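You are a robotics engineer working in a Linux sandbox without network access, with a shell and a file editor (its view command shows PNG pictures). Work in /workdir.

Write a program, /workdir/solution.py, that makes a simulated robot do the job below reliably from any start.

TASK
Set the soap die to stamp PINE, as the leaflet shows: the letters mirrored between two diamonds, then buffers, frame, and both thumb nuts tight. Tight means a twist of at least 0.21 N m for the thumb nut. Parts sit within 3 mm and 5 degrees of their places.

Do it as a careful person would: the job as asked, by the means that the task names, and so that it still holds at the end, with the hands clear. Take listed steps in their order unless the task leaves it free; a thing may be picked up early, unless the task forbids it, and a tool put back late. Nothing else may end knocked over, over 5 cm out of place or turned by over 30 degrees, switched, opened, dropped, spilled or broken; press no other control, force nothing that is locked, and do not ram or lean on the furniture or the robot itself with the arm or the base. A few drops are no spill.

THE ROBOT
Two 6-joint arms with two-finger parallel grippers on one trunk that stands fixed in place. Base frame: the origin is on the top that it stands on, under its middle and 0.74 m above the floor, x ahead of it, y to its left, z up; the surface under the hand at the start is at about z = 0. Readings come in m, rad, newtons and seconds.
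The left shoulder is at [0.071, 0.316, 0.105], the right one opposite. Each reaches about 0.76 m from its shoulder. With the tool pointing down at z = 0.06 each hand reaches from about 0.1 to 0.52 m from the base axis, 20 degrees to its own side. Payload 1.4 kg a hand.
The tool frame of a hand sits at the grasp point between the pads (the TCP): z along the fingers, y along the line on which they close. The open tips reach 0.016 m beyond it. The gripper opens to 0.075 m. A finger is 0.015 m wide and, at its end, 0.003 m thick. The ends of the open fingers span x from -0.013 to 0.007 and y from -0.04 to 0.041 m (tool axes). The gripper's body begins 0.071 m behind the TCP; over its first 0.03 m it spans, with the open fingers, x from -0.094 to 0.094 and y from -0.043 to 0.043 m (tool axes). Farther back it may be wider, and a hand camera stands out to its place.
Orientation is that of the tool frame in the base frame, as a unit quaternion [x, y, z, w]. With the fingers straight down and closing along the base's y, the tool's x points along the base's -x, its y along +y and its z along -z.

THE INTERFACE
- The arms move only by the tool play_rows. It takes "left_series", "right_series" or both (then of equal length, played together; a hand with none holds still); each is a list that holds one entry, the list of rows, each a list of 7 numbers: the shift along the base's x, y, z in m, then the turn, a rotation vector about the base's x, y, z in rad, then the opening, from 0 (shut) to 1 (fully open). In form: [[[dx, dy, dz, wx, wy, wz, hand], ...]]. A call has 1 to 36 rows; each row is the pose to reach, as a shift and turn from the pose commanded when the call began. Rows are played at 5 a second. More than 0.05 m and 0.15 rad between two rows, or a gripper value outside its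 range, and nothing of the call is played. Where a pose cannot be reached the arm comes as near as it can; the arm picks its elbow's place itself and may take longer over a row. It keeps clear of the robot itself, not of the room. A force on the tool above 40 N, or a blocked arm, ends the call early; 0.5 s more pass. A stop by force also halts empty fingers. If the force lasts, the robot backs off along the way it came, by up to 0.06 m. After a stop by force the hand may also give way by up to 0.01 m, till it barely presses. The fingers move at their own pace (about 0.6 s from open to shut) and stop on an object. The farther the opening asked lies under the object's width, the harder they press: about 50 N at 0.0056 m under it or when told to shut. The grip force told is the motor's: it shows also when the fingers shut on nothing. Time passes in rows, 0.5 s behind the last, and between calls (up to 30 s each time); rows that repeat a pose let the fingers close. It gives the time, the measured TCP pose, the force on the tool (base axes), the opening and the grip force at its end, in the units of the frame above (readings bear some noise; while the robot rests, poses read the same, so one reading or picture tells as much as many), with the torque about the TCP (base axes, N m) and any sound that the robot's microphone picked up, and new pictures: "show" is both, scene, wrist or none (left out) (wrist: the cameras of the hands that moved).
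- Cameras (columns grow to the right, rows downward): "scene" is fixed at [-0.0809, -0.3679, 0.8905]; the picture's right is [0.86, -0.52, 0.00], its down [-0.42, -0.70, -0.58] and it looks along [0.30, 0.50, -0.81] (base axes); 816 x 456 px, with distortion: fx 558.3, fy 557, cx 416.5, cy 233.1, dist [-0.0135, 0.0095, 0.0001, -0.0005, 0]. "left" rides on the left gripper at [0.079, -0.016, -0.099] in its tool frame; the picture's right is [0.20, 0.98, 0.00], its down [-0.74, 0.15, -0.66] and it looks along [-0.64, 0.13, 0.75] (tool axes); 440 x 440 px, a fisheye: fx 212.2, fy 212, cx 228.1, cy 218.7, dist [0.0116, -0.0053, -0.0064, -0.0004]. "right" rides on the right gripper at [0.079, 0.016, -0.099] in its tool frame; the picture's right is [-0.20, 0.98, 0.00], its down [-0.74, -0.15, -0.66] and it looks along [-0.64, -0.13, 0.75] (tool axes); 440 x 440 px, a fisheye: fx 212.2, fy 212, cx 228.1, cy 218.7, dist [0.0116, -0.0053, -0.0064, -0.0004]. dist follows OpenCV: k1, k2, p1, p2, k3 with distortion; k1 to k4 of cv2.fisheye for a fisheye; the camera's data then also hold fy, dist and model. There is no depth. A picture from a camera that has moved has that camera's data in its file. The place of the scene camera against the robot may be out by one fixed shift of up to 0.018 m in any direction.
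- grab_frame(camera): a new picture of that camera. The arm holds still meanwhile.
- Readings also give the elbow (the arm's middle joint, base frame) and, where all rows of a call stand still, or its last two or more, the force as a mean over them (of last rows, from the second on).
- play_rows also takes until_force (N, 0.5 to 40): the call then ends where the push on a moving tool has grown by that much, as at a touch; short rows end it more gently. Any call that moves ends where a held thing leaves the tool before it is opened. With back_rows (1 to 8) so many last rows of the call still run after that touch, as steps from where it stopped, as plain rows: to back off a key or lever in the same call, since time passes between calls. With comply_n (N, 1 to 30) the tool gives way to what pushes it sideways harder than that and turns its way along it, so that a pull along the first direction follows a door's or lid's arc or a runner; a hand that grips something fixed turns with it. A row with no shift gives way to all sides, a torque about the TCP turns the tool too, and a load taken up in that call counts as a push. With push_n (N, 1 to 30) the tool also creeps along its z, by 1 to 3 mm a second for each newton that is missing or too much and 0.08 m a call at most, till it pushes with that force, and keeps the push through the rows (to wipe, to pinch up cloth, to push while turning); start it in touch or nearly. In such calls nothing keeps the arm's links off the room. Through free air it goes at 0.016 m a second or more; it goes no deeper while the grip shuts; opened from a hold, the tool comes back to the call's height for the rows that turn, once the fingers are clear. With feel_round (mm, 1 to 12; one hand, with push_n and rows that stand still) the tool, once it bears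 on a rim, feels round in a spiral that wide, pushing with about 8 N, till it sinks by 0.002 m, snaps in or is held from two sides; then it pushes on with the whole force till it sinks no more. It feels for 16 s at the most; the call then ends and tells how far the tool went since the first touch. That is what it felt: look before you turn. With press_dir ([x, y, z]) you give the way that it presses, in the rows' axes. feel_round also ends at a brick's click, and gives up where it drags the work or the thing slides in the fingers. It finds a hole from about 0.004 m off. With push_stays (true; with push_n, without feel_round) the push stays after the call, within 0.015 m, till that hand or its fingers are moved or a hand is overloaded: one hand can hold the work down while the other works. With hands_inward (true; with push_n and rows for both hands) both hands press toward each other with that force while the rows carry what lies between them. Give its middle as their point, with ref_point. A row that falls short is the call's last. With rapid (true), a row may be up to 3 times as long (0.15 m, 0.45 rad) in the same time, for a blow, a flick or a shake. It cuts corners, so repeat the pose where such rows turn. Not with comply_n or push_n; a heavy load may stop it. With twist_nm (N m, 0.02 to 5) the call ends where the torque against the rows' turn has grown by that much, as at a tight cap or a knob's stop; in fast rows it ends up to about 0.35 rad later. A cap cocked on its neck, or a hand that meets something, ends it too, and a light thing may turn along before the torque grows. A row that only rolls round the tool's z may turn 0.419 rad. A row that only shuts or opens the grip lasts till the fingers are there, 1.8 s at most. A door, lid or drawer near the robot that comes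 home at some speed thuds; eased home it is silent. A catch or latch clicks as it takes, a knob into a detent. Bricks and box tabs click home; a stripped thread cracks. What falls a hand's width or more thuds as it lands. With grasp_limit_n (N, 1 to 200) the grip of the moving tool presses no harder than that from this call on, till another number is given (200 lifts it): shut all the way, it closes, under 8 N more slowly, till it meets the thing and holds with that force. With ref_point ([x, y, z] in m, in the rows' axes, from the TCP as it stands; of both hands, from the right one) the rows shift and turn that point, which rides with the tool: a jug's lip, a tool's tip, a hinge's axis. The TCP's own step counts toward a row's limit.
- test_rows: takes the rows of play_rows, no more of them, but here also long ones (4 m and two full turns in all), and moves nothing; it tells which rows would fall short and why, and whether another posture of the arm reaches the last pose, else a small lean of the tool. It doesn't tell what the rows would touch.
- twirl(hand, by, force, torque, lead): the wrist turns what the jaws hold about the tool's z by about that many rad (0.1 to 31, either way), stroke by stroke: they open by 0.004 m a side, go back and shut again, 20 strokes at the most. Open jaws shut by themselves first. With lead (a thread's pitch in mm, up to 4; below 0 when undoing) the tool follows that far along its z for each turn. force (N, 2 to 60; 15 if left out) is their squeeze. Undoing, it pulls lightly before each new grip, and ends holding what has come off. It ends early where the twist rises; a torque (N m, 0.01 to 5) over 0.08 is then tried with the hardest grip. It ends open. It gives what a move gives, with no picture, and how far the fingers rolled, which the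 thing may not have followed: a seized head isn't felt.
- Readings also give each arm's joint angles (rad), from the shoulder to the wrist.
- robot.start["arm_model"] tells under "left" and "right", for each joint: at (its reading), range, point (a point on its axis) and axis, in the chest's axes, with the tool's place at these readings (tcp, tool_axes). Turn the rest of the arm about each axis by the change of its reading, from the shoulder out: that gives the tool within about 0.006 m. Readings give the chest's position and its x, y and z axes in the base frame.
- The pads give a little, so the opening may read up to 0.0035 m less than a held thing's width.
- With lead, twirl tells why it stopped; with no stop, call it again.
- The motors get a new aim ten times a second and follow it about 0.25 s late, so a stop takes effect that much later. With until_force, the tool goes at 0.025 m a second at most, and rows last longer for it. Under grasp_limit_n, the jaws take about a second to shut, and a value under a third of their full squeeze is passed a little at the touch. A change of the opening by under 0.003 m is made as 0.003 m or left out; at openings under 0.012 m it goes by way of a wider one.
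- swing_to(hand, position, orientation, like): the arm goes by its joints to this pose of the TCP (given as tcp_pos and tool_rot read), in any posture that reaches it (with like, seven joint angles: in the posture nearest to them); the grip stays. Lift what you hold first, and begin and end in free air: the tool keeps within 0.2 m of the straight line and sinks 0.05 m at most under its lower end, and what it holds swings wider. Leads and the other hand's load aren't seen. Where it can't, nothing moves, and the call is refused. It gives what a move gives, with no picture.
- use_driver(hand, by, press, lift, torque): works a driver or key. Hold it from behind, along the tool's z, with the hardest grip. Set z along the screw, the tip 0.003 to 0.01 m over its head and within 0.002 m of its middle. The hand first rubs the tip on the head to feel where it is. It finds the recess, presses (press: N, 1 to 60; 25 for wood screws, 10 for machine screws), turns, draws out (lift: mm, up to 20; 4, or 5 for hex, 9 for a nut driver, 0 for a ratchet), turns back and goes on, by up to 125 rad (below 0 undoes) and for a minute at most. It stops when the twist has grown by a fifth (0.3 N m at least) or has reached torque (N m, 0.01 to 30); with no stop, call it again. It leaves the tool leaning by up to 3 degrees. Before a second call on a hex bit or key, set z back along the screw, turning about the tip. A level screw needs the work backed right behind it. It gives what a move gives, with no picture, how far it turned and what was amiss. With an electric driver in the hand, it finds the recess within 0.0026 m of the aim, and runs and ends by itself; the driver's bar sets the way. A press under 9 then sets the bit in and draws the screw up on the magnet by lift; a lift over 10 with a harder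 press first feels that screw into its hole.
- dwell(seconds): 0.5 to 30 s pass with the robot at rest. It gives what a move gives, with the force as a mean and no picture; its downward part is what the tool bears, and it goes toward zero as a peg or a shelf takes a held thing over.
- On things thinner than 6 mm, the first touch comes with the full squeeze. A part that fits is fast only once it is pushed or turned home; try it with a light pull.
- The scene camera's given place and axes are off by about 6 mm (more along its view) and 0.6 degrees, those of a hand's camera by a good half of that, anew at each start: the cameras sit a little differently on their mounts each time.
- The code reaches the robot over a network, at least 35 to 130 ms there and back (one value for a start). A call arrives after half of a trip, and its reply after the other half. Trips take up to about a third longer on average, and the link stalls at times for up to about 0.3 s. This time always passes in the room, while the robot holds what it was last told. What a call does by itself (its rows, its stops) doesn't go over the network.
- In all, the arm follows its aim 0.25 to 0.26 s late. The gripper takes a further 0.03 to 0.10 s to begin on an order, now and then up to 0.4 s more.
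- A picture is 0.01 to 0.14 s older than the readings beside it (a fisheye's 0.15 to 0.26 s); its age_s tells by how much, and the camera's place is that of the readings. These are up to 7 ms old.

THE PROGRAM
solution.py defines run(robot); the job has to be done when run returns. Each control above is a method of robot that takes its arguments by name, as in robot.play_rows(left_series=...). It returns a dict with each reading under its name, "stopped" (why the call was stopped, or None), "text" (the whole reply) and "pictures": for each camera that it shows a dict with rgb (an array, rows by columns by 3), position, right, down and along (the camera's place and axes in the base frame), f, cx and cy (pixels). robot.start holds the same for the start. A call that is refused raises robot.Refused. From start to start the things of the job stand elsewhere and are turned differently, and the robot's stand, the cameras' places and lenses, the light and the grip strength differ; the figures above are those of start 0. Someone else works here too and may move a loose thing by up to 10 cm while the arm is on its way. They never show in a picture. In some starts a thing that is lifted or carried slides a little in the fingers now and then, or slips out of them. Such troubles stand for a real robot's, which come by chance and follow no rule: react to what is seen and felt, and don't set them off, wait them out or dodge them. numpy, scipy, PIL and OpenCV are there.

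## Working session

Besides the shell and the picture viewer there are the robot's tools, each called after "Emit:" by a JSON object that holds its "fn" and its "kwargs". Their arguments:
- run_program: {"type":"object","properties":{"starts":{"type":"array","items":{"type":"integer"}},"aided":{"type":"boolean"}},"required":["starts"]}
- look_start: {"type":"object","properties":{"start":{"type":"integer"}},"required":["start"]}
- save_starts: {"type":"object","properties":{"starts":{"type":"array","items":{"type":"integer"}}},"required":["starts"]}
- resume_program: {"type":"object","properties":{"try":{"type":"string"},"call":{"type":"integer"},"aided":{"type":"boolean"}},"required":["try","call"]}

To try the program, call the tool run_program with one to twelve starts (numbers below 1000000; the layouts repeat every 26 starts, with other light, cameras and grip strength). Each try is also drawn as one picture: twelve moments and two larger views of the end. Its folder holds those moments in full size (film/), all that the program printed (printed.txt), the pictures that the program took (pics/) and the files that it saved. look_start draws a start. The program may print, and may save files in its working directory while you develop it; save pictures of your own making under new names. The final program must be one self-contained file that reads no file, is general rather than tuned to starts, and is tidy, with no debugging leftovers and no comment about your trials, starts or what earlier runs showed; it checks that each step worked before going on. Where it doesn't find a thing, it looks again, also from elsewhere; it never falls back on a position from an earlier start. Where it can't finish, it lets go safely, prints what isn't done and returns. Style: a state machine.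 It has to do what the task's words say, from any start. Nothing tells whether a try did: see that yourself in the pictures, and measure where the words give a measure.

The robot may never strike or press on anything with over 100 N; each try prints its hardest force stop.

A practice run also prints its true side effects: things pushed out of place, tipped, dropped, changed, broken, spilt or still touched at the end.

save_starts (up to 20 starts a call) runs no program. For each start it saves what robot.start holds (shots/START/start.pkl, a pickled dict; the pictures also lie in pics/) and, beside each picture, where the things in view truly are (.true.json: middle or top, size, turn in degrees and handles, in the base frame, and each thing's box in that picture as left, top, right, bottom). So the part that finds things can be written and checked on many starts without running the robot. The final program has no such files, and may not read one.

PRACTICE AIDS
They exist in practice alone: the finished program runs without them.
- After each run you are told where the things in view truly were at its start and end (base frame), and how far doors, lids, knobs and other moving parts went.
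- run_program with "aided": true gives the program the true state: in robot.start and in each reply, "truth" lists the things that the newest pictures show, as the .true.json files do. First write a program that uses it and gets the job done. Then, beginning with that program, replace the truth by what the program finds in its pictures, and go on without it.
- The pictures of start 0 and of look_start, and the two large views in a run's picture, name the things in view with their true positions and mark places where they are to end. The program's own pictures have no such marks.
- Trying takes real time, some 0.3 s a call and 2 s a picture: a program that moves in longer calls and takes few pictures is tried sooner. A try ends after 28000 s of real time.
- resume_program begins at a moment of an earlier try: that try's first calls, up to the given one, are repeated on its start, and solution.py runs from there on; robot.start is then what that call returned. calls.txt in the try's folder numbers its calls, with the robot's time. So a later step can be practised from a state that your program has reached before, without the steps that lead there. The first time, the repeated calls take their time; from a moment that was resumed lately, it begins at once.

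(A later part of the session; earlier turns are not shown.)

```bash
cd /workdir && cat src/75_grasps.py src/80_scene.py
```

```text
# ---------------------------------------------------------------- planning grasps

TIP = 0.016
TURNS = np.arange(24) * 15 * DEG
PICK_SPARE, RELEASE_SPARE = 0.02, 0.008
SEAT_WEIGHT, RELAY_COST, COST_MARGIN = 2, 3, 6
# Points of the hand, and how far each has to stay from the axis of the arm's foot.
FOOT_GUARDS = (((0.087, 0.019, -0.109), 0.077), ((-0.034, 0, -0.055), 0.135))


@dataclass(eq=False)
class Holds:
    """Ways to hold a shape: the tool's pose in the shape's axes, the width between the pads, and a cost."""
    T: np.ndarray
    width: np.ndarray
    cost: np.ndarray


def turned(*vectors):
    """Poses that are turned by these rotation vectors, given in degrees."""
    return pose(rot(np.array(vectors) * DEG))


def make_holds(half, anchors, ways, leans, depths):
    """The tips reach beyond an anchor by a depth; the tool leans about the line on which the fingers close."""
    holds = list(itertools.product(anchors, turned(*ways), leans, depths))
    T = np.array([shifted(way, anchor * X) @ pose(rot(Y * lean * DEG)) @ hand_down((TIP - depth) * Z, 0)
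                  for anchor, way, lean, depth in holds])
    cost = np.array([(anchor / 0.03) ** 2 + (depths[0] - depth) / 0.006 for anchor, _, _, depth in holds])
    return Holds(T, np.round(2 * np.abs(T[:, :3, 1]) @ half, 4), cost + 1 - np.abs(T[:, 1, 1]))


ALL_LEANS = np.arange(-180, 180, 7.5)
HOLDS = {BUFFER: make_holds(BUFFER.half, [0], [0 * Z, 90 * X], ALL_LEANS, (0.004, 0.001)),
         NUT: make_holds(NUT.half, [0], [0 * Z], ALL_LEANS, (0.0025, -0.0005)),
         FRAME: make_holds(FRAME.half, (0, 0.02, -0.02, 0.04, -0.04, 0.055, -0.055), [0 * Z, 180 * Z],
                           np.arange(-37.5, 38, 7.5), (0.007, 0.002, -0.001)),
         **dict.fromkeys(BLOCKS.values(), make_holds(BLOCK_HALF, [0], np.outer((0, 90, 180, 270), Z), ALL_LEANS, [0.002]))}
UPRIGHT = turned(0 * Z)
ON_ITS_SIDE = {BUFFER: turned(90 * Y), **dict.fromkeys(BLOCKS.values(), turned(90 * X, -90 * X, 90 * Y, -90 * Y))}
TIPS = turned(0 * Z, 25 * X, -25 * X, 25 * Y, -25 * Y)


def symmetries(shape):
    """The turns that make no difference to a part."""
    turns = pose(rot(TURNS[:None if shape.round else 1, None] * Z))
    return np.vstack([turns, turns @ turned(180 * X)]) if shape is BUFFER else turns


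def resting(shape, T):
    """The poses, moved up or down till the part touches the table."""
    up = np.abs(T[..., 2, :3])
    reach = shape.half[0] * np.hypot(up[..., 0], up[..., 1]) if shape.round else up[..., :2] @ shape.half[:2]
    return shifted(T, (reach + shape.half[2] * up[..., 2] - T[..., 2, 3])[..., None] * Z)


def hand_points(opening):
    """Points on the fingers and on the gripper's body."""
    sections = np.array(FINGER_SECTIONS[::-1]).T
    fingers = []
    for z in (TIP, 0.008, 0, -0.012, -0.03, -0.056):
        x0, x1, thick = (np.interp(z, sections[0], values) for values in sections[1:])
        fingers += [(x, side * (opening / 2 + y), z) for x in (x0 - 2 * MM, (x0 + x1) / 2, x1)
                    for side in (-1, 1) for y in (0, thick)]
    return np.array(fingers + [(x, y, -0.071) for x in (-0.094, -0.045, 0, 0.045, 0.094) for y in (-0.043, 0, 0.043)])


def clearance(tools, opening, obstacles):
    """The least distances from the hand, at each tool pose, to the obstacles' sides and to the table."""
    points = hand_points(opening) @ np.swapaxes(tools[:, :3, :3], 1, 2) + tools[:, None, :3, 3]
    room = np.full(len(tools), 0.02)
    for body in obstacles:
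        near = body.distance(tools[:, :3, 3]) < 0.15
        if near.any():
            room[near] = np.minimum(room[near], body.distance(points[near]).min(1))
    return room, points[..., 2].min(1)


def foot_room(arm, tools):
    """How much nearer to the arm's own foot the hand could come, from each tool pose."""
    mirror = np.array([1, np.sign(arm.given_mount[1, 3]), 1])
    return np.min([arm.radius(tools[:, :3, :3] @ (mirror * point) + tools[:, :3, 3]) - least
                   for point, least in FOOT_GUARDS], 0)


def tool_costs(arm, tools, opening, obstacles):
    """How awkward each tool pose is for the arm: infinite where it is out of reach or in the way of things."""
    cost = np.full(len(tools), np.inf)
    tilt, inward = np.arccos(np.clip(-tools[:, 2, 2], -1, 1)), foot_room(arm, tools)
    wrist = arm.radius(tools[:, :3, 3] - 0.2 * tools[:, :3, 2])
    live = np.nonzero((tilt < 46 * DEG) & (inward > -0.015) & (wrist < 0.56))[0]
    if len(live):
        room, height = clearance(tools[live], opening, obstacles)
        keep = (room > 0.7 * MM) & (height > 0.7 * MM)
        live, room = live[keep], room[keep]
    if len(live):
        q, reached = arm.solve(tools[live])
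        live, room, q = live[reached], room[reached], q[reached]
    if len(live):
        awkward = ((tilt[live] / (20 * DEG)) ** 2 + (q[:, 5] / (95 * DEG)) ** 4 + np.maximum(0, 1 - room / 0.005)
                   + np.maximum(0, 1.5 - inward[live] / 0.008) ** 2)
        cost[live] = np.where(arm.solve(shifted(tools[live], 0.02 * Z))[1], awkward, np.inf)
    return cost


def hold_costs(arm, places, holds, obstacles, spare, wanted=True):
    """The cost of each wanted hold (rows) at each pose of the part (columns), with the fingers open by spare."""
    cost = np.full((len(holds.T), len(places)), np.inf)
    for width in np.unique(holds.width):
        rows = (holds.width == width) & wanted
        tools = (places[None] @ holds.T[rows, None]).reshape(-1, 4, 4)
        costs = tool_costs(arm, tools, min(width + spare, FULL_OPENING), obstacles)
        for barred in arm.barred:
            costs[np.linalg.norm((tools - barred)[:, :3] * [0.05, 0.05, 0.05, 1], axis=(1, 2)) < 0.02] = np.inf
        cost[rows] = costs.reshape(-1, len(places))
    return cost + holds.cost[:, None] / 2


@dataclass(eq=False)
class Move:
    """One arm takes a part from a pose to a goal: to its seat, or to a place from which it is better taken.
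    There it is let go, and comes to lie at the pose rest."""
    cost: float
    arm: Arm
    start: np.ndarray
    hold: np.ndarray
    width: float
    goal: np.ndarray
    rest: np.ndarray = None

    @property
    def final(self):
        return self.rest is None


@dataclass(eq=False)
class Stage:
    """Goals for a part, how it rests at each, and the cost from there to the end for each arm and hold."""
    goals: np.ndarray
    rests: np.ndarray
    costs: dict


def promising(costs, margin):
    """For each arm in {arm: costs}, which holds come within a margin of the best of all."""
    least = min(cost.min() for cost in costs.values())
    return {arm: cost.min(1) < min(least + margin, np.inf) for arm, cost in costs.items()}


def lays(shape, places, attitudes, tips):
    """Poses in which to let a part go on the table, level or tipped a little, and how it then rests."""
    rests = resting(shape, (places[:, None] @ attitudes).reshape(-1, 4, 4))
    goals = resting(shape, (places[:, None, None] @ tips @ attitudes[:, None]).reshape(-1, 4, 4))
    return goals, rests


class Planner:
    """Finds the next move that brings a part to its seat most easily, by way of the table where need be."""

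    def __init__(self, scene, body, seat):
        self.scene, self.body, self.shape, self.arms = scene, body, body.shape, scene.rig.arms
        self.holds, self.obstacles = HOLDS[self.shape], scene.obstacles(without=body)
        self.starts, self.seats = (T @ symmetries(self.shape) for T in (body.T, seat))
        self.tips = TIPS if lean(body.T) > 20 * DEG else UPRIGHT
        self.picks = {arm: self.costs(arm, self.starts, PICK_SPARE) + 1.5 * arm.mishaps for arm in self.arms}

    def costs(self, arm, places, spare, wanted=True):
        return hold_costs(arm, places, self.holds, self.obstacles, spare, wanted)

    def cheapest(self, stage):
        moves = []
        for arm, costs in stage.costs.items():
            total = self.picks[arm].min(1)[:, None] + costs
            hold, goal = np.unravel_index(np.argmin(total), total.shape)
            moves.append(Move(total.min(), arm, self.starts[np.argmin(self.picks[arm][hold])], self.holds.T[hold],
                              self.holds.width[hold], stage.goals[goal], None if stage.rests is None else stage.rests[goal]))
        return min(moves, key=lambda move: move.cost)

    def relay(self, after, places, attitudes, wanted):
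        """The stage before another one, at which the part is set on the table with one of the wanted holds."""
        goals, rests = lays(self.shape, places, attitudes, self.tips)
        onward = promising(after.costs, COST_MARGIN)
        later = np.min([self.costs(arm, rests, PICK_SPARE, onward[arm]) + after.costs[arm].min(1)[:, None]
                        for arm in self.arms], (0, 1))
        if self.shape.round and attitudes is UPRIGHT:
            later = np.repeat(later.reshape(-1, len(TURNS)).min(1), len(TURNS))
        later = (later[:, None] + RELAY_COST + 2 * (lean(self.tips) > 0)).ravel()
        keep = later < later.min() + COST_MARGIN
        keep[np.argmin(later)] = True
        return Stage(goals[keep], np.repeat(rests, len(self.tips), 0)[keep],
                     {arm: self.costs(arm, goals[keep], RELEASE_SPARE, wanted[arm]) + later[keep] for arm in self.arms})

    def move(self):
        straight = self.holds.T[:, 2, 2] < -0.999 if self.shape is NUT else True
        seat = Stage(self.seats, None, {arm: SEAT_WEIGHT * self.costs(arm, self.seats, RELEASE_SPARE, straight)
                                        for arm in self.arms})
        best = self.cheapest(seat)
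        if best.cost < RELAY_COST + min(cost.min() for cost in seat.costs.values()):
            return best
        places = handy_places(self.scene, self.scene.free_places(self.shape, self.body))
        takes = promising(self.picks, 3 * COST_MARGIN)
        if len(places):
            best = min(best, self.cheapest(self.relay(seat, places, UPRIGHT, takes)), key=lambda move: move.cost)
        if len(places) and np.isinf(best.cost) and self.shape in ON_ITS_SIDE:
            self.tips = TIPS
            upright_stage = self.relay(seat, places, UPRIGHT, dict.fromkeys(self.arms, True))
            best = self.cheapest(self.relay(upright_stage, places, ON_ITS_SIDE[self.shape], takes))
        return best if np.isfinite(best.cost) else None


def plan_put_down(scene, carried):
    """The easiest move that puts a held part on the table, or None."""
    arm, shape = carried.arm, carried.shape
    places = handy_places(scene, scene.free_places(shape))
    hold = Holds(inv(carried.T)[None], np.array([carried.width]), np.zeros(1))
    for attitudes, tips in ((UPRIGHT, UPRIGHT), (UPRIGHT, TIPS), (ON_ITS_SIDE.get(shape, UPRIGHT), TIPS)) * bool(len(places)):
        goals, rests = lays(shape, places, attitudes, tips)
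        costs = hold_costs(arm, goals, hold, scene.obstacles(), RELEASE_SPARE)[0]
        best = np.argmin(costs)
        if np.isfinite(costs[best]):
            return Move(costs[best], arm, carried.body.T, hold.T[0], carried.width, goals[best], rests[best // len(tips)])


def handy_places(scene, places):
    """Of the free places, those at the few spots that are handiest for one arm or for both."""
    spots, chosen = np.unique(places[:, :3, 3], axis=0), []
    left, right = (np.maximum(np.abs(arm.radius(spots) - 0.28) - 0.05, 0) for arm in scene.rig.arms)
    for trouble, count in ((left + right, 4), (left, 7), (right, 10)):
        for spot in spots[np.argsort(trouble + 0.1 * np.linalg.norm(spots - scene.die.place, axis=1))]:
            if len(chosen) < count and all(np.linalg.norm(spot - other) > 0.03 for other in chosen):
                chosen.append(spot)
    return places[(places[:, None, :3, 3] == np.reshape(chosen, (-1, 3))).all(-1).any(-1)]


class Search:
    """Guesses at how far a seat lies from where it was seen; each miss rules out those that would have fitted."""

    def __init__(self, shape, axes):
        reach = 0 if shape.round else STUD_X if shape is FRAME else shape.half[0]
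        self.ends = np.outer((-1, 1), reach * axes[:, 0])
        scatter = np.random.default_rng(0).standard_t(4, (1500, 6))
        self.guesses = scatter * [0.8 * MM, 0.8 * MM, 0, 0, 0, 0.25 * DEG if shape is FRAME else 0]
        self.guesses[0] = 0
        self.weights = np.ones(len(self.guesses))

    def fits(self, tried):
        """For each guess (columns), how likely a part at each tried offset (rows) is to go in."""
        off = tried[:, None] - self.guesses
        worst = np.max([np.linalg.norm((off[..., :3] + np.cross(off[..., 3:] * Z, end))[..., :2], axis=-1)
                        for end in self.ends], 0)
        return 1 / (1 + (worst / (1.1 * MM)) ** 4)

    def best(self):
        return self.guesses[np.argmax(self.fits(self.guesses[:300]) @ self.weights)]

    def missed(self, tried):
        self.weights *= 1 - 0.85 * self.fits(tried[None])[0]


# ---------------------------------------------------------------- knowing the scene

LANDMARKS = ((DIE, find_die, DIE_TOP), (FRAME, find_frame, 0.017), (TRAY, find_tray, 0.006))
PEG_PLACES = (-0.084, -0.028, 0.028, 0.084)
LEAFLET_GAP = 0.05


class Scene:
    """What is known of the things on the table, and the overviews it is known from."""

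    def __init__(self, rig):
        self.rig = rig
        self.calibration = Calibration(rig.arms)
        self.views = [View(arm, rig.reply['pictures'][arm.side]) for arm in rig.arms]
        self.marks = {}
        self.board = None
        self.loose, self.seated, self.phantoms, self.clutter = [], [], [], []

    @property
    def die(self):
        return self.marks[DIE]

    @property
    def studs(self):
        return [Body(STUD, self.die.T @ flat(x, 0, DIE_TOP + STUD.half[2])) for x in (-STUD_X, STUD_X)]

    def nearest_arm(self, place):
        return min(self.rig.arms, key=lambda arm: arm.radius(place))

    def obstacles(self, without=None):
        bodies = [self.die] + self.studs + self.loose + self.seated
        if TRAY in self.marks:
            bodies.append(self.marks[TRAY])
        if self.board:
            bodies += [self.board] + [Body(PEG, self.board.T @ flat(x, 0, 0.004)) for x in PEG_PLACES]
        return [body for body in bodies if body is not without]

    def home(self, shape):
        """Where parts of a shape are kept, if that is known."""
        stand = self.board if shape.round else self.marks.get(FRAME if shape is FRAME else TRAY)
        return stand.place if stand else None

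    def before_leaflet(self, place):
        """The place, drawn forward if it lies behind the die, where the leaflet stands."""
        x, y, z = apply(inv(self.die.T), place)
        return apply(self.die.T, (x, min(y, LEAFLET_GAP + max(0, abs(x) - 0.3)), z))

    def overview(self, arm):
        self.views.append(self.rig.look(arm))
        return self.views[-1]

    def learn_cameras(self):
        for arm in self.rig.arms:
            views = [view for view in self.views if view.arm is arm]
            arm.white = table_white(views)
            self.calibration.tips[arm] = views[0], find_finger_tips(views)
        self.calibrate()
        for view in self.views:
            view.forget_pixels()

    def calibrate(self, rounds=3):
        self.calibration.solve(rounds)
        for view in self.views:
            view.update()

    def find_landmarks(self, views):
        """Looks for the die, the frame and the tray, and learns the arms' errors from them."""
        for shape, find, height in LANDMARKS:
            sightings = [(view, found) for view in views for found in [find(view)] if found and found.good(0.6, 100)]
            sightings.sort(key=lambda sighting: -sighting[1].support ** 3 * sighting[1].count)
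            seen = [inv(view.camera) @ found.T for view, found in sightings]
            for (view, _), in_camera in zip(sightings, seen):
                T = view.camera @ in_camera
                mark = self.marks.setdefault(shape, Body(shape, upright(T, height)))
                quarters = np.round(wrap(heading(mark.T) - heading(T)) / (np.pi / 2))
                found = fit(shape, T @ flat(yaw=quarters * np.pi / 2), [view], LOOSE, reaches=(5, 3, 2))
                if found.good(0.6, 90) and np.linalg.norm(found.T[:3, 3] - mark.place) < 0.05:
                    self.calibration.add(view, mark, found)
                    self.calibrate(2)

    def sight_landmarks(self, view):
        """Learns the arm's errors from the landmarks in a view, and tells which those are."""
        seen = []
        for shape, mark in self.marks.items():
            if np.linalg.norm(view.eye - mark.place) < 0.45:
                found = fit(shape, mark.T, [view], LOOSE, (), (10, 6, 3, 2, 2))
                if found.good(0.62, 90):
                    self.calibration.add(view, mark, found)
                    seen.append(mark)
        self.calibrate(1)
        return seen

    def die_in(self, view, blockers=()):
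        """The die's pose as this view has it, which is the one to aim at from here."""
        found = fit(DIE, self.die.T, [view], spread((4, 4, 0.15), (0.08, 0.08, 1.5)),
                    self.studs + self.seated + list(blockers), (5, 3, 2, 2))
        return found.T if found.good(0.5, 40) else self.die.T

    def note(self, body):
        """Keeps a sighting of a loose part, in place of what was thought to lie there."""
        known = self.seated + ([] if body.sure else self.phantoms)
        if any(other.shape is body.shape and np.linalg.norm(body.place - other.place) < 0.012 for other in known):
            return
        same = [other for other in self.loose if np.linalg.norm((body.place - other.place)[:2]) < 0.018
                or (other.shape is body.shape is FRAME)]
        if body.sure or not same:
            self.loose = [other for other in self.loose if other not in same] + [body]

    def forget(self, body):
        self.loose = [other for other in self.loose if other is not body]

    def weed(self, view):
        """Forgets the loose parts that a view should show and does not."""
        for body in self.loose:
            if body.sure and np.linalg.norm(body.place - view.eye) < 0.3:
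                found = fit(body.shape, body.T, [view], spread((3, 3, 1), 2), self.obstacles(without=body), (5, 3, 2))
                if found.count > 50 and found.support < 0.33:
                    self.forget(body)

    def scan(self, view, shapes):
        """Notes the loose parts of these shapes that a view shows."""
        if any(shape in BLOCKS.values() for shape in shapes):
            for body in find_blocks(view, view.ground(view.centre + (0, -25), 0.03), 0.16):
                if np.linalg.norm(body.place - view.eye) < 0.33:
                    self.note(self.stood_in_tray(body, view))
        if FRAME in shapes:
            found = find_frame(view)
            if found and found.good(0.6, 100):
                self.note(Body(FRAME, set_down(FRAME, found, [view], ()).T))
        for shape in {BUFFER, NUT} & set(shapes):
            others = [body for body in self.obstacles() if body.shape in BLOCKS.values()]
            for place in round_places(view, shape):
                if np.linalg.norm(place - view.eye) < 0.5 and all(body.distance(place) > 0.006 for body in others):
                    found = fit_round(shape, place, [view])
                    if found.good(0.55, 40) and -0.002 < found.T[2, 3] < 0.07 and has_colour(view, shape, found.T):
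                        self.note(Body(shape, found.T, sure=False))

    def stood_in_tray(self, block, view):
        """A block that is seen standing within the tray is on the tray's floor, which settles its pose."""
        tray = self.marks.get(TRAY)
        if tray and tray.distance(block.place * [1, 1, 0] + tray.place * Z) < 0:
            found = fit_level(block.shape, block.T, TRAY_FLOOR + BLOCK_HALF[2], [view])
            if found.good(0.55, 60):
                return Body(block.shape, found.T)
        return block

    def find_stands(self, views):
        """Looks for the tray and the peg board, which may have been moved."""
        tray = best_fit(found for found in map(find_tray, views) if found and found.good(0.6, 100))
        if tray:
            self.marks[TRAY] = Body(TRAY, upright(tray.T, TRAY.half[2]))
        board = best_fit(found for found in map(find_board, views) if found and found.good(0.6, 100)
                         and all(body.distance(found.T[:3, 3]) > 0.02 for body in self.marks.values()))
        if board:
            self.board = Body(BOARD, upright(board.T, BOARD.half[2]))

    def free_places(self, shape, without=None):
        """Upright poses on the table at which a part and the fingers round it are clear of everything."""
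        corner, cell = np.array([0.0, -0.6]), 0.01
        cells = np.dstack([corner + cell * np.moveaxis(np.indices((56, 121)), 0, -1), np.zeros((56, 121))])
        free = np.any([shows_table(view, cells) & view.sees(cells) for view in self.views], 0)
        free &= apply(inv(self.die.T), cells)[..., 1] < LEAFLET_GAP + 0.04
        free &= np.min([np.linalg.norm(cells, axis=-1)] + [arm.radius(cells) for arm in self.rig.arms], 0) > 0.12
        for body in self.obstacles(without) + self.clutter:
            free &= body.distance(cells + body.place * Z) > 0.004
        room = cell * cv2.distanceTransform(np.pad(free, 1).astype(np.uint8), cv2.DIST_L2, 5)[1:-1, 1:-1]
        spots = cells[::2, ::2][room[::2, ::2] > 0.046] + shape.half * Z
        places = pose(np.tile(rot(TURNS[:, None] * Z), (len(spots), 1, 1)), np.repeat(spots, len(TURNS), 0))
        along = np.linspace(-1, 1, 7)[:, None] * (shape.half[0] - shape.half[1]).clip(0)
        index = np.round((places[:, None, :2, 3] + along * places[:, None, :2, 0] - corner) / cell).astype(int)
        index = index.clip(0, np.array(room.shape) - 1)
        return places[room[index[..., 0], index[..., 1]].min(1) > 0.042]
```

```bash
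cd /workdir && cat src/10_geometry.py src/30_view.py src/40_shapes.py src/45_fit.py
```

```text
import contextlib
import itertools
from dataclasses import dataclass

import cv2
import numpy as np
from scipy.spatial.transform import Rotation

DEG = np.pi / 180
MM = 1e-3
X, Y, Z = np.eye(3)


# ---------------------------------------------------------------- geometry

def unit(v):
    return v / (np.linalg.norm(v, axis=-1, keepdims=True) + 1e-12)


def rot(vector):
    return Rotation.from_rotvec(vector).as_matrix()


def pose(rotation=np.eye(3), place=(0, 0, 0)):
    """A 4x4 pose, or a stack of them."""
    rotation = np.asarray(rotation)
    T = np.zeros(rotation.shape[:-2] + (4, 4))
    T[..., :3, :3], T[..., :3, 3], T[..., 3, 3] = rotation, place, 1
    return T


def flat(x=0.0, y=0.0, z=0.0, yaw=0.0):
    return pose(rot(Z * yaw), (x, y, z))


def inv(T):
    back = np.swapaxes(T[..., :3, :3], -1, -2)
    return pose(back, -(back @ T[..., :3, 3:])[..., 0])


def apply(T, points):
    return np.asarray(points) @ T[:3, :3].T + T[:3, 3]


def heading(T):
    return np.arctan2(T[1, 0], T[0, 0])


def wrap(angle, period=2 * np.pi):
    return (angle + period / 2) % period - period / 2


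def angle_between(a, b):
    return np.arccos(np.clip(np.dot(unit(a), unit(b)), -1, 1))


def lean(T):
    return np.arccos(np.clip(T[..., 2, 2], -1, 1))


def moved(T, step):
    """T shifted by step[:3] and turned about its own origin by step[3:], in base axes."""
    step = np.asarray(step, float)
    return pose(rot(step[..., 3:]) @ T[..., :3, :3], T[..., :3, 3] + step[..., :3])


def shifted(T, shift):
    return pose(T[..., :3, :3], T[..., :3, 3] + shift)


def step_to(A, B):
    """The step for which moved(A, step) is B."""
    turn = Rotation.from_matrix(B[..., :3, :3] @ np.swapaxes(A[..., :3, :3], -1, -2)).as_rotvec()
    return np.concatenate([B[..., :3, 3] - A[..., :3, 3], turn], -1)


def upright(T, z):
    """T laid level at the height z, with its heading kept."""
    return flat(T[0, 3], T[1, 3], z, heading(T))


def spread(shift_mm, turn_deg, axes=np.eye(3)):
    """The covariance of a step, from its standard deviations along and about the given axes."""
    deviations = np.r_[np.broadcast_to(shift_mm, 3) * MM, np.broadcast_to(turn_deg, 3) * DEG]
    both = np.kron(np.eye(2), axes)
    return both @ np.diag(deviations ** 2) @ both.T


def lever(offset):
    """The matrix that carries a small step over to a point at this offset."""
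    M = np.eye(6)
    M[:3, 3:] = np.cross(np.eye(3), offset).T
    return M


# ---------------------------------------------------------------- pictures

FINGER_SECTIONS = ((0.0165, -0.005, 0.007, 0.003), (-0.012, -0.020, 0.012, 0.008),
                   (-0.056, -0.040, 0.018, 0.024), (-0.075, -0.040, 0.018, 0.024))
FINGER_TIPS = np.array([[0.0043, -0.039, 0.0153], [0.0043, 0.039, 0.0153]])
TABLE_COLOUR = np.array([220.0, 208.0, 168.0])


class View:
    """One picture of a hand camera, with the arm's state when it was taken."""

    def __init__(self, arm, picture):
        arm.read_picture(picture)
        self.arm, self.raw = arm, picture['rgb']
        self.focal = np.array([picture['f'], picture['fy']])
        self.centre = np.array([picture['cx'], picture['cy']])
        self.distortion = np.array(picture['dist'])
        self.q, self.play, self.opening = arm.q.copy(), arm.play, arm.opening
        self.load = arm.load(self.q)
        self._colour = self._clear = None
        self.update()

    def update(self):
        self.tool = self.arm.tool_at(self.q, self.play, load=self.load)
        self.camera = self.tool @ self.arm.mount()
        self.eye = self.camera[:3, 3]

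    def _bend(self, angle):
        return 1 + np.polyval(np.r_[self.distortion[::-1], 0], angle ** 2)

    def project_local(self, points):
        radius = np.hypot(points[..., 0], points[..., 1]) + 1e-12
        angle = np.arctan2(radius, points[..., 2])
        return points[..., :2] * (angle * self._bend(angle) / radius)[..., None] * self.focal + self.centre

    def project(self, points):
        return self.project_local(apply(inv(self.camera), points))

    def rays_local(self, pixels):
        plane = (np.asarray(pixels, float) - self.centre) / self.focal
        radius = np.linalg.norm(plane, axis=-1, keepdims=True) + 1e-12
        angle = radius
        for _ in range(6):
            angle = radius / self._bend(angle)
        return np.concatenate([plane * np.sin(angle) / radius, np.cos(angle)], -1)

    def ground(self, pixels, z):
        """Where the rays of these pixels meet the level z."""
        rays = self.rays_local(pixels) @ self.camera[:3, :3].T
        return self.eye + rays * (z - self.eye[2]) / np.minimum(rays[..., 2:], -1e-3)

    @property
    def colour(self):
        """The picture with the camera's colour cast taken out, so that the table has its usual colour."""
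        if self._colour is None:
            self._colour = (self.raw * (TABLE_COLOUR / self.arm.white)).astype(np.float32)
        return self._colour

    @property
    def clear(self):
        """Which pixels lie inside the lens's circle and beside the hand."""
        if self._clear is None:
            rows, columns = np.indices(self.raw.shape[:2])
            rays = self.rays_local(np.dstack([columns, rows])[::4, ::4])
            in_tool = rays @ self.arm.mount()[:3, :3].T
            free = (rays[..., 2] > np.cos(62 * DEG)) & (np.arctan2(-in_tool[..., 0], in_tool[..., 2]) < 60 * DEG)
            mask = cv2.resize(free.astype(np.uint8), rows.shape[::-1], interpolation=cv2.INTER_NEAREST)
            for side in (-1, 1):
                rings = [[(x, side * (self.opening / 2 + y), z) for x in (x0, x1) for y in (0, thick)]
                         for z, x0, x1, thick in FINGER_SECTIONS]
                for a, b in zip(rings, rings[1:]):
                    corners = self.project_local(apply(inv(self.arm.mount()), np.array(a + b)))
                    cv2.fillConvexPoly(mask, cv2.convexHull(np.round(corners).astype(np.int32)), 0)
            self._clear = cv2.erode(mask, np.ones((5, 5), np.uint8), borderValue=0)
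        return self._clear

    def sample(self, image, pixels, how=cv2.INTER_LINEAR):
        grid = pixels.astype(np.float32).reshape(-1, pixels.shape[-2], 2)
        return cv2.remap(image, grid, None, how).reshape(pixels.shape[:-1] + image.shape[2:])

    def sees(self, points, blockers=()):
        """Which of these points are in the picture, hidden neither by the hand nor by a blocking body."""
        seen = self.sample(self.clear, self.project(points), cv2.INTER_NEAREST) > 0
        for body in blockers:
            seen &= ~body.hides(self.eye, points)
        return seen

    def forget_pixels(self):
        self._colour = self._clear = None


# ---------------------------------------------------------------- the things and their edges

# Mixes of red, green and blue that fall off across an edge, from the face to what lies beyond it.
NONE, BRIGHT, DARK, GREY, STRIPE, RUBBER, BLUE, BLUE_RIM, BRASS, BROWN, GLYPH = range(11)
CONTRASTS = np.array([(0, 0, 0), (0.3, 0.4, 0.3), (-0.3, -0.4, -0.3), (-0.5, -0.5, 1), (0.7, -0.7, 0),
                      (0.5, -0.8, 0), (-0.7, 0, 0.7), (-0.9, 0, 0.4), (-1, 2, -1.2), (0.45, 0, -0.9),
                      (0.2, 0.5, 0)], np.float32)


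def rectangle(half_x, half_y, y=0.0):
    return np.array([(-half_x, y - half_y), (half_x, y - half_y), (half_x, y + half_y), (-half_x, y + half_y)])


def circle(radius, x=0.0, corners=24):
    turn = np.arange(corners) * 2 * np.pi / corners
    return np.c_[x + radius * np.cos(turn), radius * np.sin(turn)]


def edge(a, b, face, side, contrasts, step):
    """Sample points of an edge between two faces: place, direction, both normals and three contrasts,
    which apply when only the first face, only the second or both are turned to the camera."""
    length = np.linalg.norm(b - a)
    count = max(1, int(round(length / step)) - 1)
    share = np.arange(1, count + 1)[:, None] / (count + 1)
    return np.hstack([a + share * (b - a), np.tile(np.r_[(b - a) / length, face, side, contrasts], (count, 1))])


def outline(corners, z, face, contrasts, step):
    """The edges of a level polygon; what it bounds lies to the left of its sides."""
    points = np.c_[corners, np.full(len(corners), z)]
    return np.vstack([edge(a, b, face, unit(np.cross(b - a, Z)), contrasts, step)
                      for a, b in zip(points, np.roll(points, -1, 0))])


def mark(corners, z, contrast, step, face=Z):
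    return outline(corners, z, face, (contrast, NONE, contrast), step)


def prism(corners, bottom, top, contrasts, step):
    """The edges of an upright prism; the contrasts are those of its caps' edges."""
    points = np.c_[corners, np.zeros(len(corners))]
    normals = unit(np.cross(np.roll(points, -1, 0) - points, Z))
    posts = [edge(p + bottom * Z, p + top * Z, before, after, (contrasts[1], contrasts[1], NONE), step)
             for p, before, after in zip(points, np.roll(normals, 1, 0), normals)]
    return np.vstack([outline(corners, top, Z, contrasts, step), outline(corners, bottom, -Z, contrasts, step)] + posts)


@dataclass(eq=False)
class Shape:
    name: str
    half: np.ndarray
    edges: np.ndarray
    round: bool = False


@dataclass(eq=False)
class Body:
    """A thing of a known shape; T is the pose of its middle."""
    shape: Shape
    T: np.ndarray
    sure: bool = True

    @property
    def place(self):
        return self.T[:3, 3]

    def hides(self, eye, points, margin=1.2 * MM):
        """Which of the points lie behind this body, seen from the eye."""
        back = inv(self.T)
        start, way = apply(back, eye), (points - eye) @ self.T[:3, :3]
        half = self.shape.half + margin
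        with np.errstate(divide='ignore', invalid='ignore'):
            ends = np.stack([(-half - start) / way, (half - start) / way])
        enter, leave = ends.min(0).max(-1), ends.max(0).min(-1)
        return (enter < leave) & (leave > 0) & (enter < 1)

    def distance(self, points):
        """How far the points are outside this body (below zero: inside)."""
        local = np.abs((points - self.place) @ self.T[:3, :3])
        if self.shape.round:
            local = np.stack([np.hypot(local[..., 0], local[..., 1]), 0 * local[..., 1], local[..., 2]], -1)
        over = local - self.shape.half
        return np.linalg.norm(np.maximum(over, 0), axis=-1) + np.minimum(over.max(-1), 0)


DIE_HEIGHT = 0.020
DIE_TOP = DIE_HEIGHT / 2
STRIPE_Y = -0.03375
STUD_X, STUD_TOP = 0.100, 0.052
DIE = Shape('die', np.array([0.130, 0.040, DIE_TOP]), np.vstack([
    outline(rectangle(0.130, 0.0403, 0.0004), DIE_TOP, Z, (GREY, NONE, NONE), 3 * MM),
    mark(rectangle(0.080, 0.00295, STRIPE_Y), DIE_TOP, STRIPE, 3 * MM),
    mark(rectangle(0.0774, 0.0162), DIE_TOP, DARK, 2.5 * MM)]))
TRAY_FLOOR = 0.005
TRAY = Shape('tray', np.array([0.100, 0.110, 0.006]),
             prism(rectangle(0.100, 0.110), -0.006, 0.006, (BROWN, BROWN, NONE), 4 * MM))
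BOARD = Shape('peg board', np.array([0.110, 0.022, 0.004]),
              prism(rectangle(0.110, 0.022), -0.004, 0.004, (BROWN, BROWN, NONE), 3 * MM))
PEG = Shape('peg', np.array([0.003, 0.003, 0.008]), None, True)
STUD = Shape('stud', np.array([0.004, 0.004, 0.016]), None, True)
FRAME = Shape('frame', np.array([0.118, 0.027, 0.003]), np.vstack(
    [prism(rectangle(0.118, 0.027), -0.003, 0.003, (BLUE_RIM, BLUE_RIM, NONE), 3 * MM),
     mark(rectangle(0.078, 0.0165)[::-1], 0.003, BLUE, 3 * MM)]
    + [mark(circle(0.005, x, 12)[::-1], 0.003, BLUE, 3 * MM) for x in (-0.1, 0.1)]))
BUFFER = Shape('buffer', np.array([0.011, 0.011, 0.006]), np.vstack(
    [prism(circle(0.011), -0.006, 0.006, (RUBBER, RUBBER, NONE), 1.5 * MM)]
    + [mark(circle(0.0043, 0, 12)[::-1], 0.006 * side, RUBBER, 1.5 * MM, side * Z) for side in (-1, 1)]), True)
NUT = Shape('thumb nut', np.array([0.015, 0.015, 0.0075]), np.vstack(
    [prism(circle(0.0148), -0.0015, 0.0075, (BRASS, BROWN, BRASS), 1.5 * MM),
     mark(circle(0.0042, 0, 12)[::-1], 0.0075, BRIGHT, 1.5 * MM)]), True)


def glyph_outlines(w=8.4, h=11.45, t=4.25):
    """The outlines of the mirrored glyphs on upright blocks, in mm."""
    v, g, m = w - t, h - t, t / 2
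    return {
        'diamond': [[(0, -9.85), (7.55, 0), (0, 9.85), (-7.55, 0)]],
        'P': [[(v, -h), (w, -h), (w, h), (-4.75, h), (-w, 8.55), (-w, -0.25), (-4.75, -3.1), (v, -3.1)],
              [(-v, 1.1), (-v, g), (v, g), (v, 1.1)]],
        'I': [[(-5.5, -h), (5.5, -h), (5.5, -g), (m, -g), (m, g), (5.5, g), (5.5, h), (-5.5, h), (-5.5, g),
               (-m, g), (-m, -g), (-5.5, -g)]],
        'N': [[(-w, -h), (-v, -h), (v, 3), (v, -h), (w, -h), (w, h), (v, h), (-v, -3), (-v, h), (-w, h)]],
        'E': [[(-w, -h), (w, -h), (w, h), (-w, h), (-w, g), (v, g), (v, m), (-6.4, m), (-6.4, -m), (v, -m),
               (v, -g), (-w, -g)]],
        'L': [[(-w, -h), (w, -h), (w, h), (v, h), (v, -g), (-w, -g)]],
        'T': [[(-m, -h), (m, -h), (m, g), (w, g), (w, h), (-w, h), (-w, g), (-m, g)]],
        'H': [[(-w, -h), (-v, -h), (-v, -m), (v, -m), (v, -h), (w, -h), (w, h), (v, h), (v, m), (-v, m),
               (-v, h), (-w, h)]]}


GLYPHS = glyph_outlines()
BLOCK_HALF = np.array([0.011, 0.015, 0.014])
BLOCKS = {name: Shape(name, BLOCK_HALF, np.vstack(
    [prism(rectangle(0.0111, 0.0149), -0.0124, 0.0116, (NONE, BROWN, NONE), 2 * MM),
     mark(rectangle(0.0103, 0.0144), 0.0117, DARK, 2.5 * MM)]
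    + [mark(np.array(corners) * MM, 0.014, GLYPH, 1.6 * MM) for corners in outlines]))
    for name, outlines in GLYPHS.items()}


# ---------------------------------------------------------------- fitting a shape to pictures

EDGE_NOISE, EDGE_BIAS = 0.9, 0.25
LOOSE = spread(12, 4)


@dataclass
class Fit:
    T: np.ndarray
    information: np.ndarray
    support: float
    count: int

    def good(self, support, count):
        return self.support >= support and self.count >= count


def match_edges(view, edges, T, reach, blockers):
    """For the edge points that the view should show: where the picture has the edge, and how clearly."""
    eye = apply(inv(T), view.eye)
    towards = unit(eye - edges[:, :3])
    first, second = (towards * edges[:, 6:9]).sum(1) > 0, (towards * edges[:, 9:12]).sum(1) > 0
    contrast = np.select([first & second, first, second], [edges[:, 14], edges[:, 12], edges[:, 13]]).astype(int)
    keep = (contrast != NONE) & view.sees(apply(T, edges[:, :3]), blockers)
    edges, contrast = edges[keep], contrast[keep]
    if not len(edges):
        return None
    at, ahead, beyond = view.project(apply(T, edges[:, :3] + 1e-4 * np.stack(
        [0 * edges[:, :3], edges[:, 3:6], edges[:, 9:12]])))
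    along = unit(ahead - at)
    normal = along[:, ::-1] * [1, -1]
    normal *= np.sign((normal * (beyond - at)).sum(1))[:, None]
    offsets = np.arange(-reach - 1.5, reach + 1.6, 0.5)
    pixels = at[:, None] + offsets[:, None] * normal[:, None] + np.array([-1, 0, 1])[:, None, None, None] * along[:, None]
    colours = view.sample(view.colour, pixels, cv2.INTER_CUBIC).mean(0)
    gain = np.clip(100 / (colours.mean((1, 2)) + 1), 1, 2)
    profile = (colours * CONTRASTS[contrast][:, None]).sum(-1) * gain[:, None]
    fall = profile[:, :-2] - profile[:, 2:]
    fall = (fall[:, :-2] + 2 * fall[:, 1:-1] + fall[:, 2:]) / 4
    before, here, after, offsets = fall[:, :-2], fall[:, 1:-1], fall[:, 2:], offsets[3:-3]
    peaks = np.where((here >= before) & (here > after), here, 0)
    best = np.arange(len(edges)), np.argmax(peaks * np.exp(-0.5 * (offsets / reach) ** 2), 1)
    bend = np.minimum(before[best] - 2 * here[best] + after[best], -1e-6)
    offset = offsets[best[1]] + 0.5 * np.clip(0.5 * (before[best] - after[best]) / bend, -1, 1)
    return edges[:, :3], at + offset[:, None] * normal, normal, np.clip((peaks[best] - 3) / 5, 0, 1), contrast


def edge_misses(view, T, points, found, normal):
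    """How many pixels each edge point is off, and how that changes with a step of T."""
    world = apply(T, points)
    pixels = view.project(world + 1e-5 * np.vstack([np.zeros(3), np.eye(3)])[:, None])
    miss = ((pixels - found) * normal).sum(-1)
    slope = (miss[1:] - miss[0]).T / 1e-5
    return miss[0], np.hstack([slope, np.cross(world - T[:3, 3], slope)])


def fit(shape, guess, views, prior, blockers=(), reaches=(6, 3, 2), start=None):
    """The pose near the guess (whose covariance is prior) at which the shape's edges meet the pictures'."""
    T, stiffness = guess if start is None else start, np.linalg.inv(prior)
    information, hits = np.zeros((6, 6)), np.zeros(0)
    for reach in reaches:
        matches = [(view, match_edges(view, shape.edges, T, reach, blockers)) for view in views]
        for width in np.maximum(reach * np.array([0.6, 0.36, 0.22]), 0.7):
            information, pull, hits = np.zeros((6, 6)), -stiffness @ step_to(guess, T), np.zeros(0)
            for view, match in matches:
                if match is not None:
                    miss, J = edge_misses(view, T, *match[:3])
                    weight = match[3] / (1 + (miss / width) ** 2) ** 2 / EDGE_NOISE ** 2
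                    kinds = np.eye(len(CONTRASTS))[match[4]] * weight[:, None]
                    shared = J.T @ kinds / (kinds.sum(0) + EDGE_BIAS ** -2)
                    gain = J.T * weight - shared @ kinds.T
                    information += gain @ J
                    pull -= gain @ miss
                    hits = np.r_[hits, match[3] * np.exp(-0.5 * (miss / 0.8) ** 2)]
            T = moved(T, np.linalg.solve(information + stiffness, pull))
    return Fit(T, information, hits.mean() if len(hits) else 0.0, len(hits))
```

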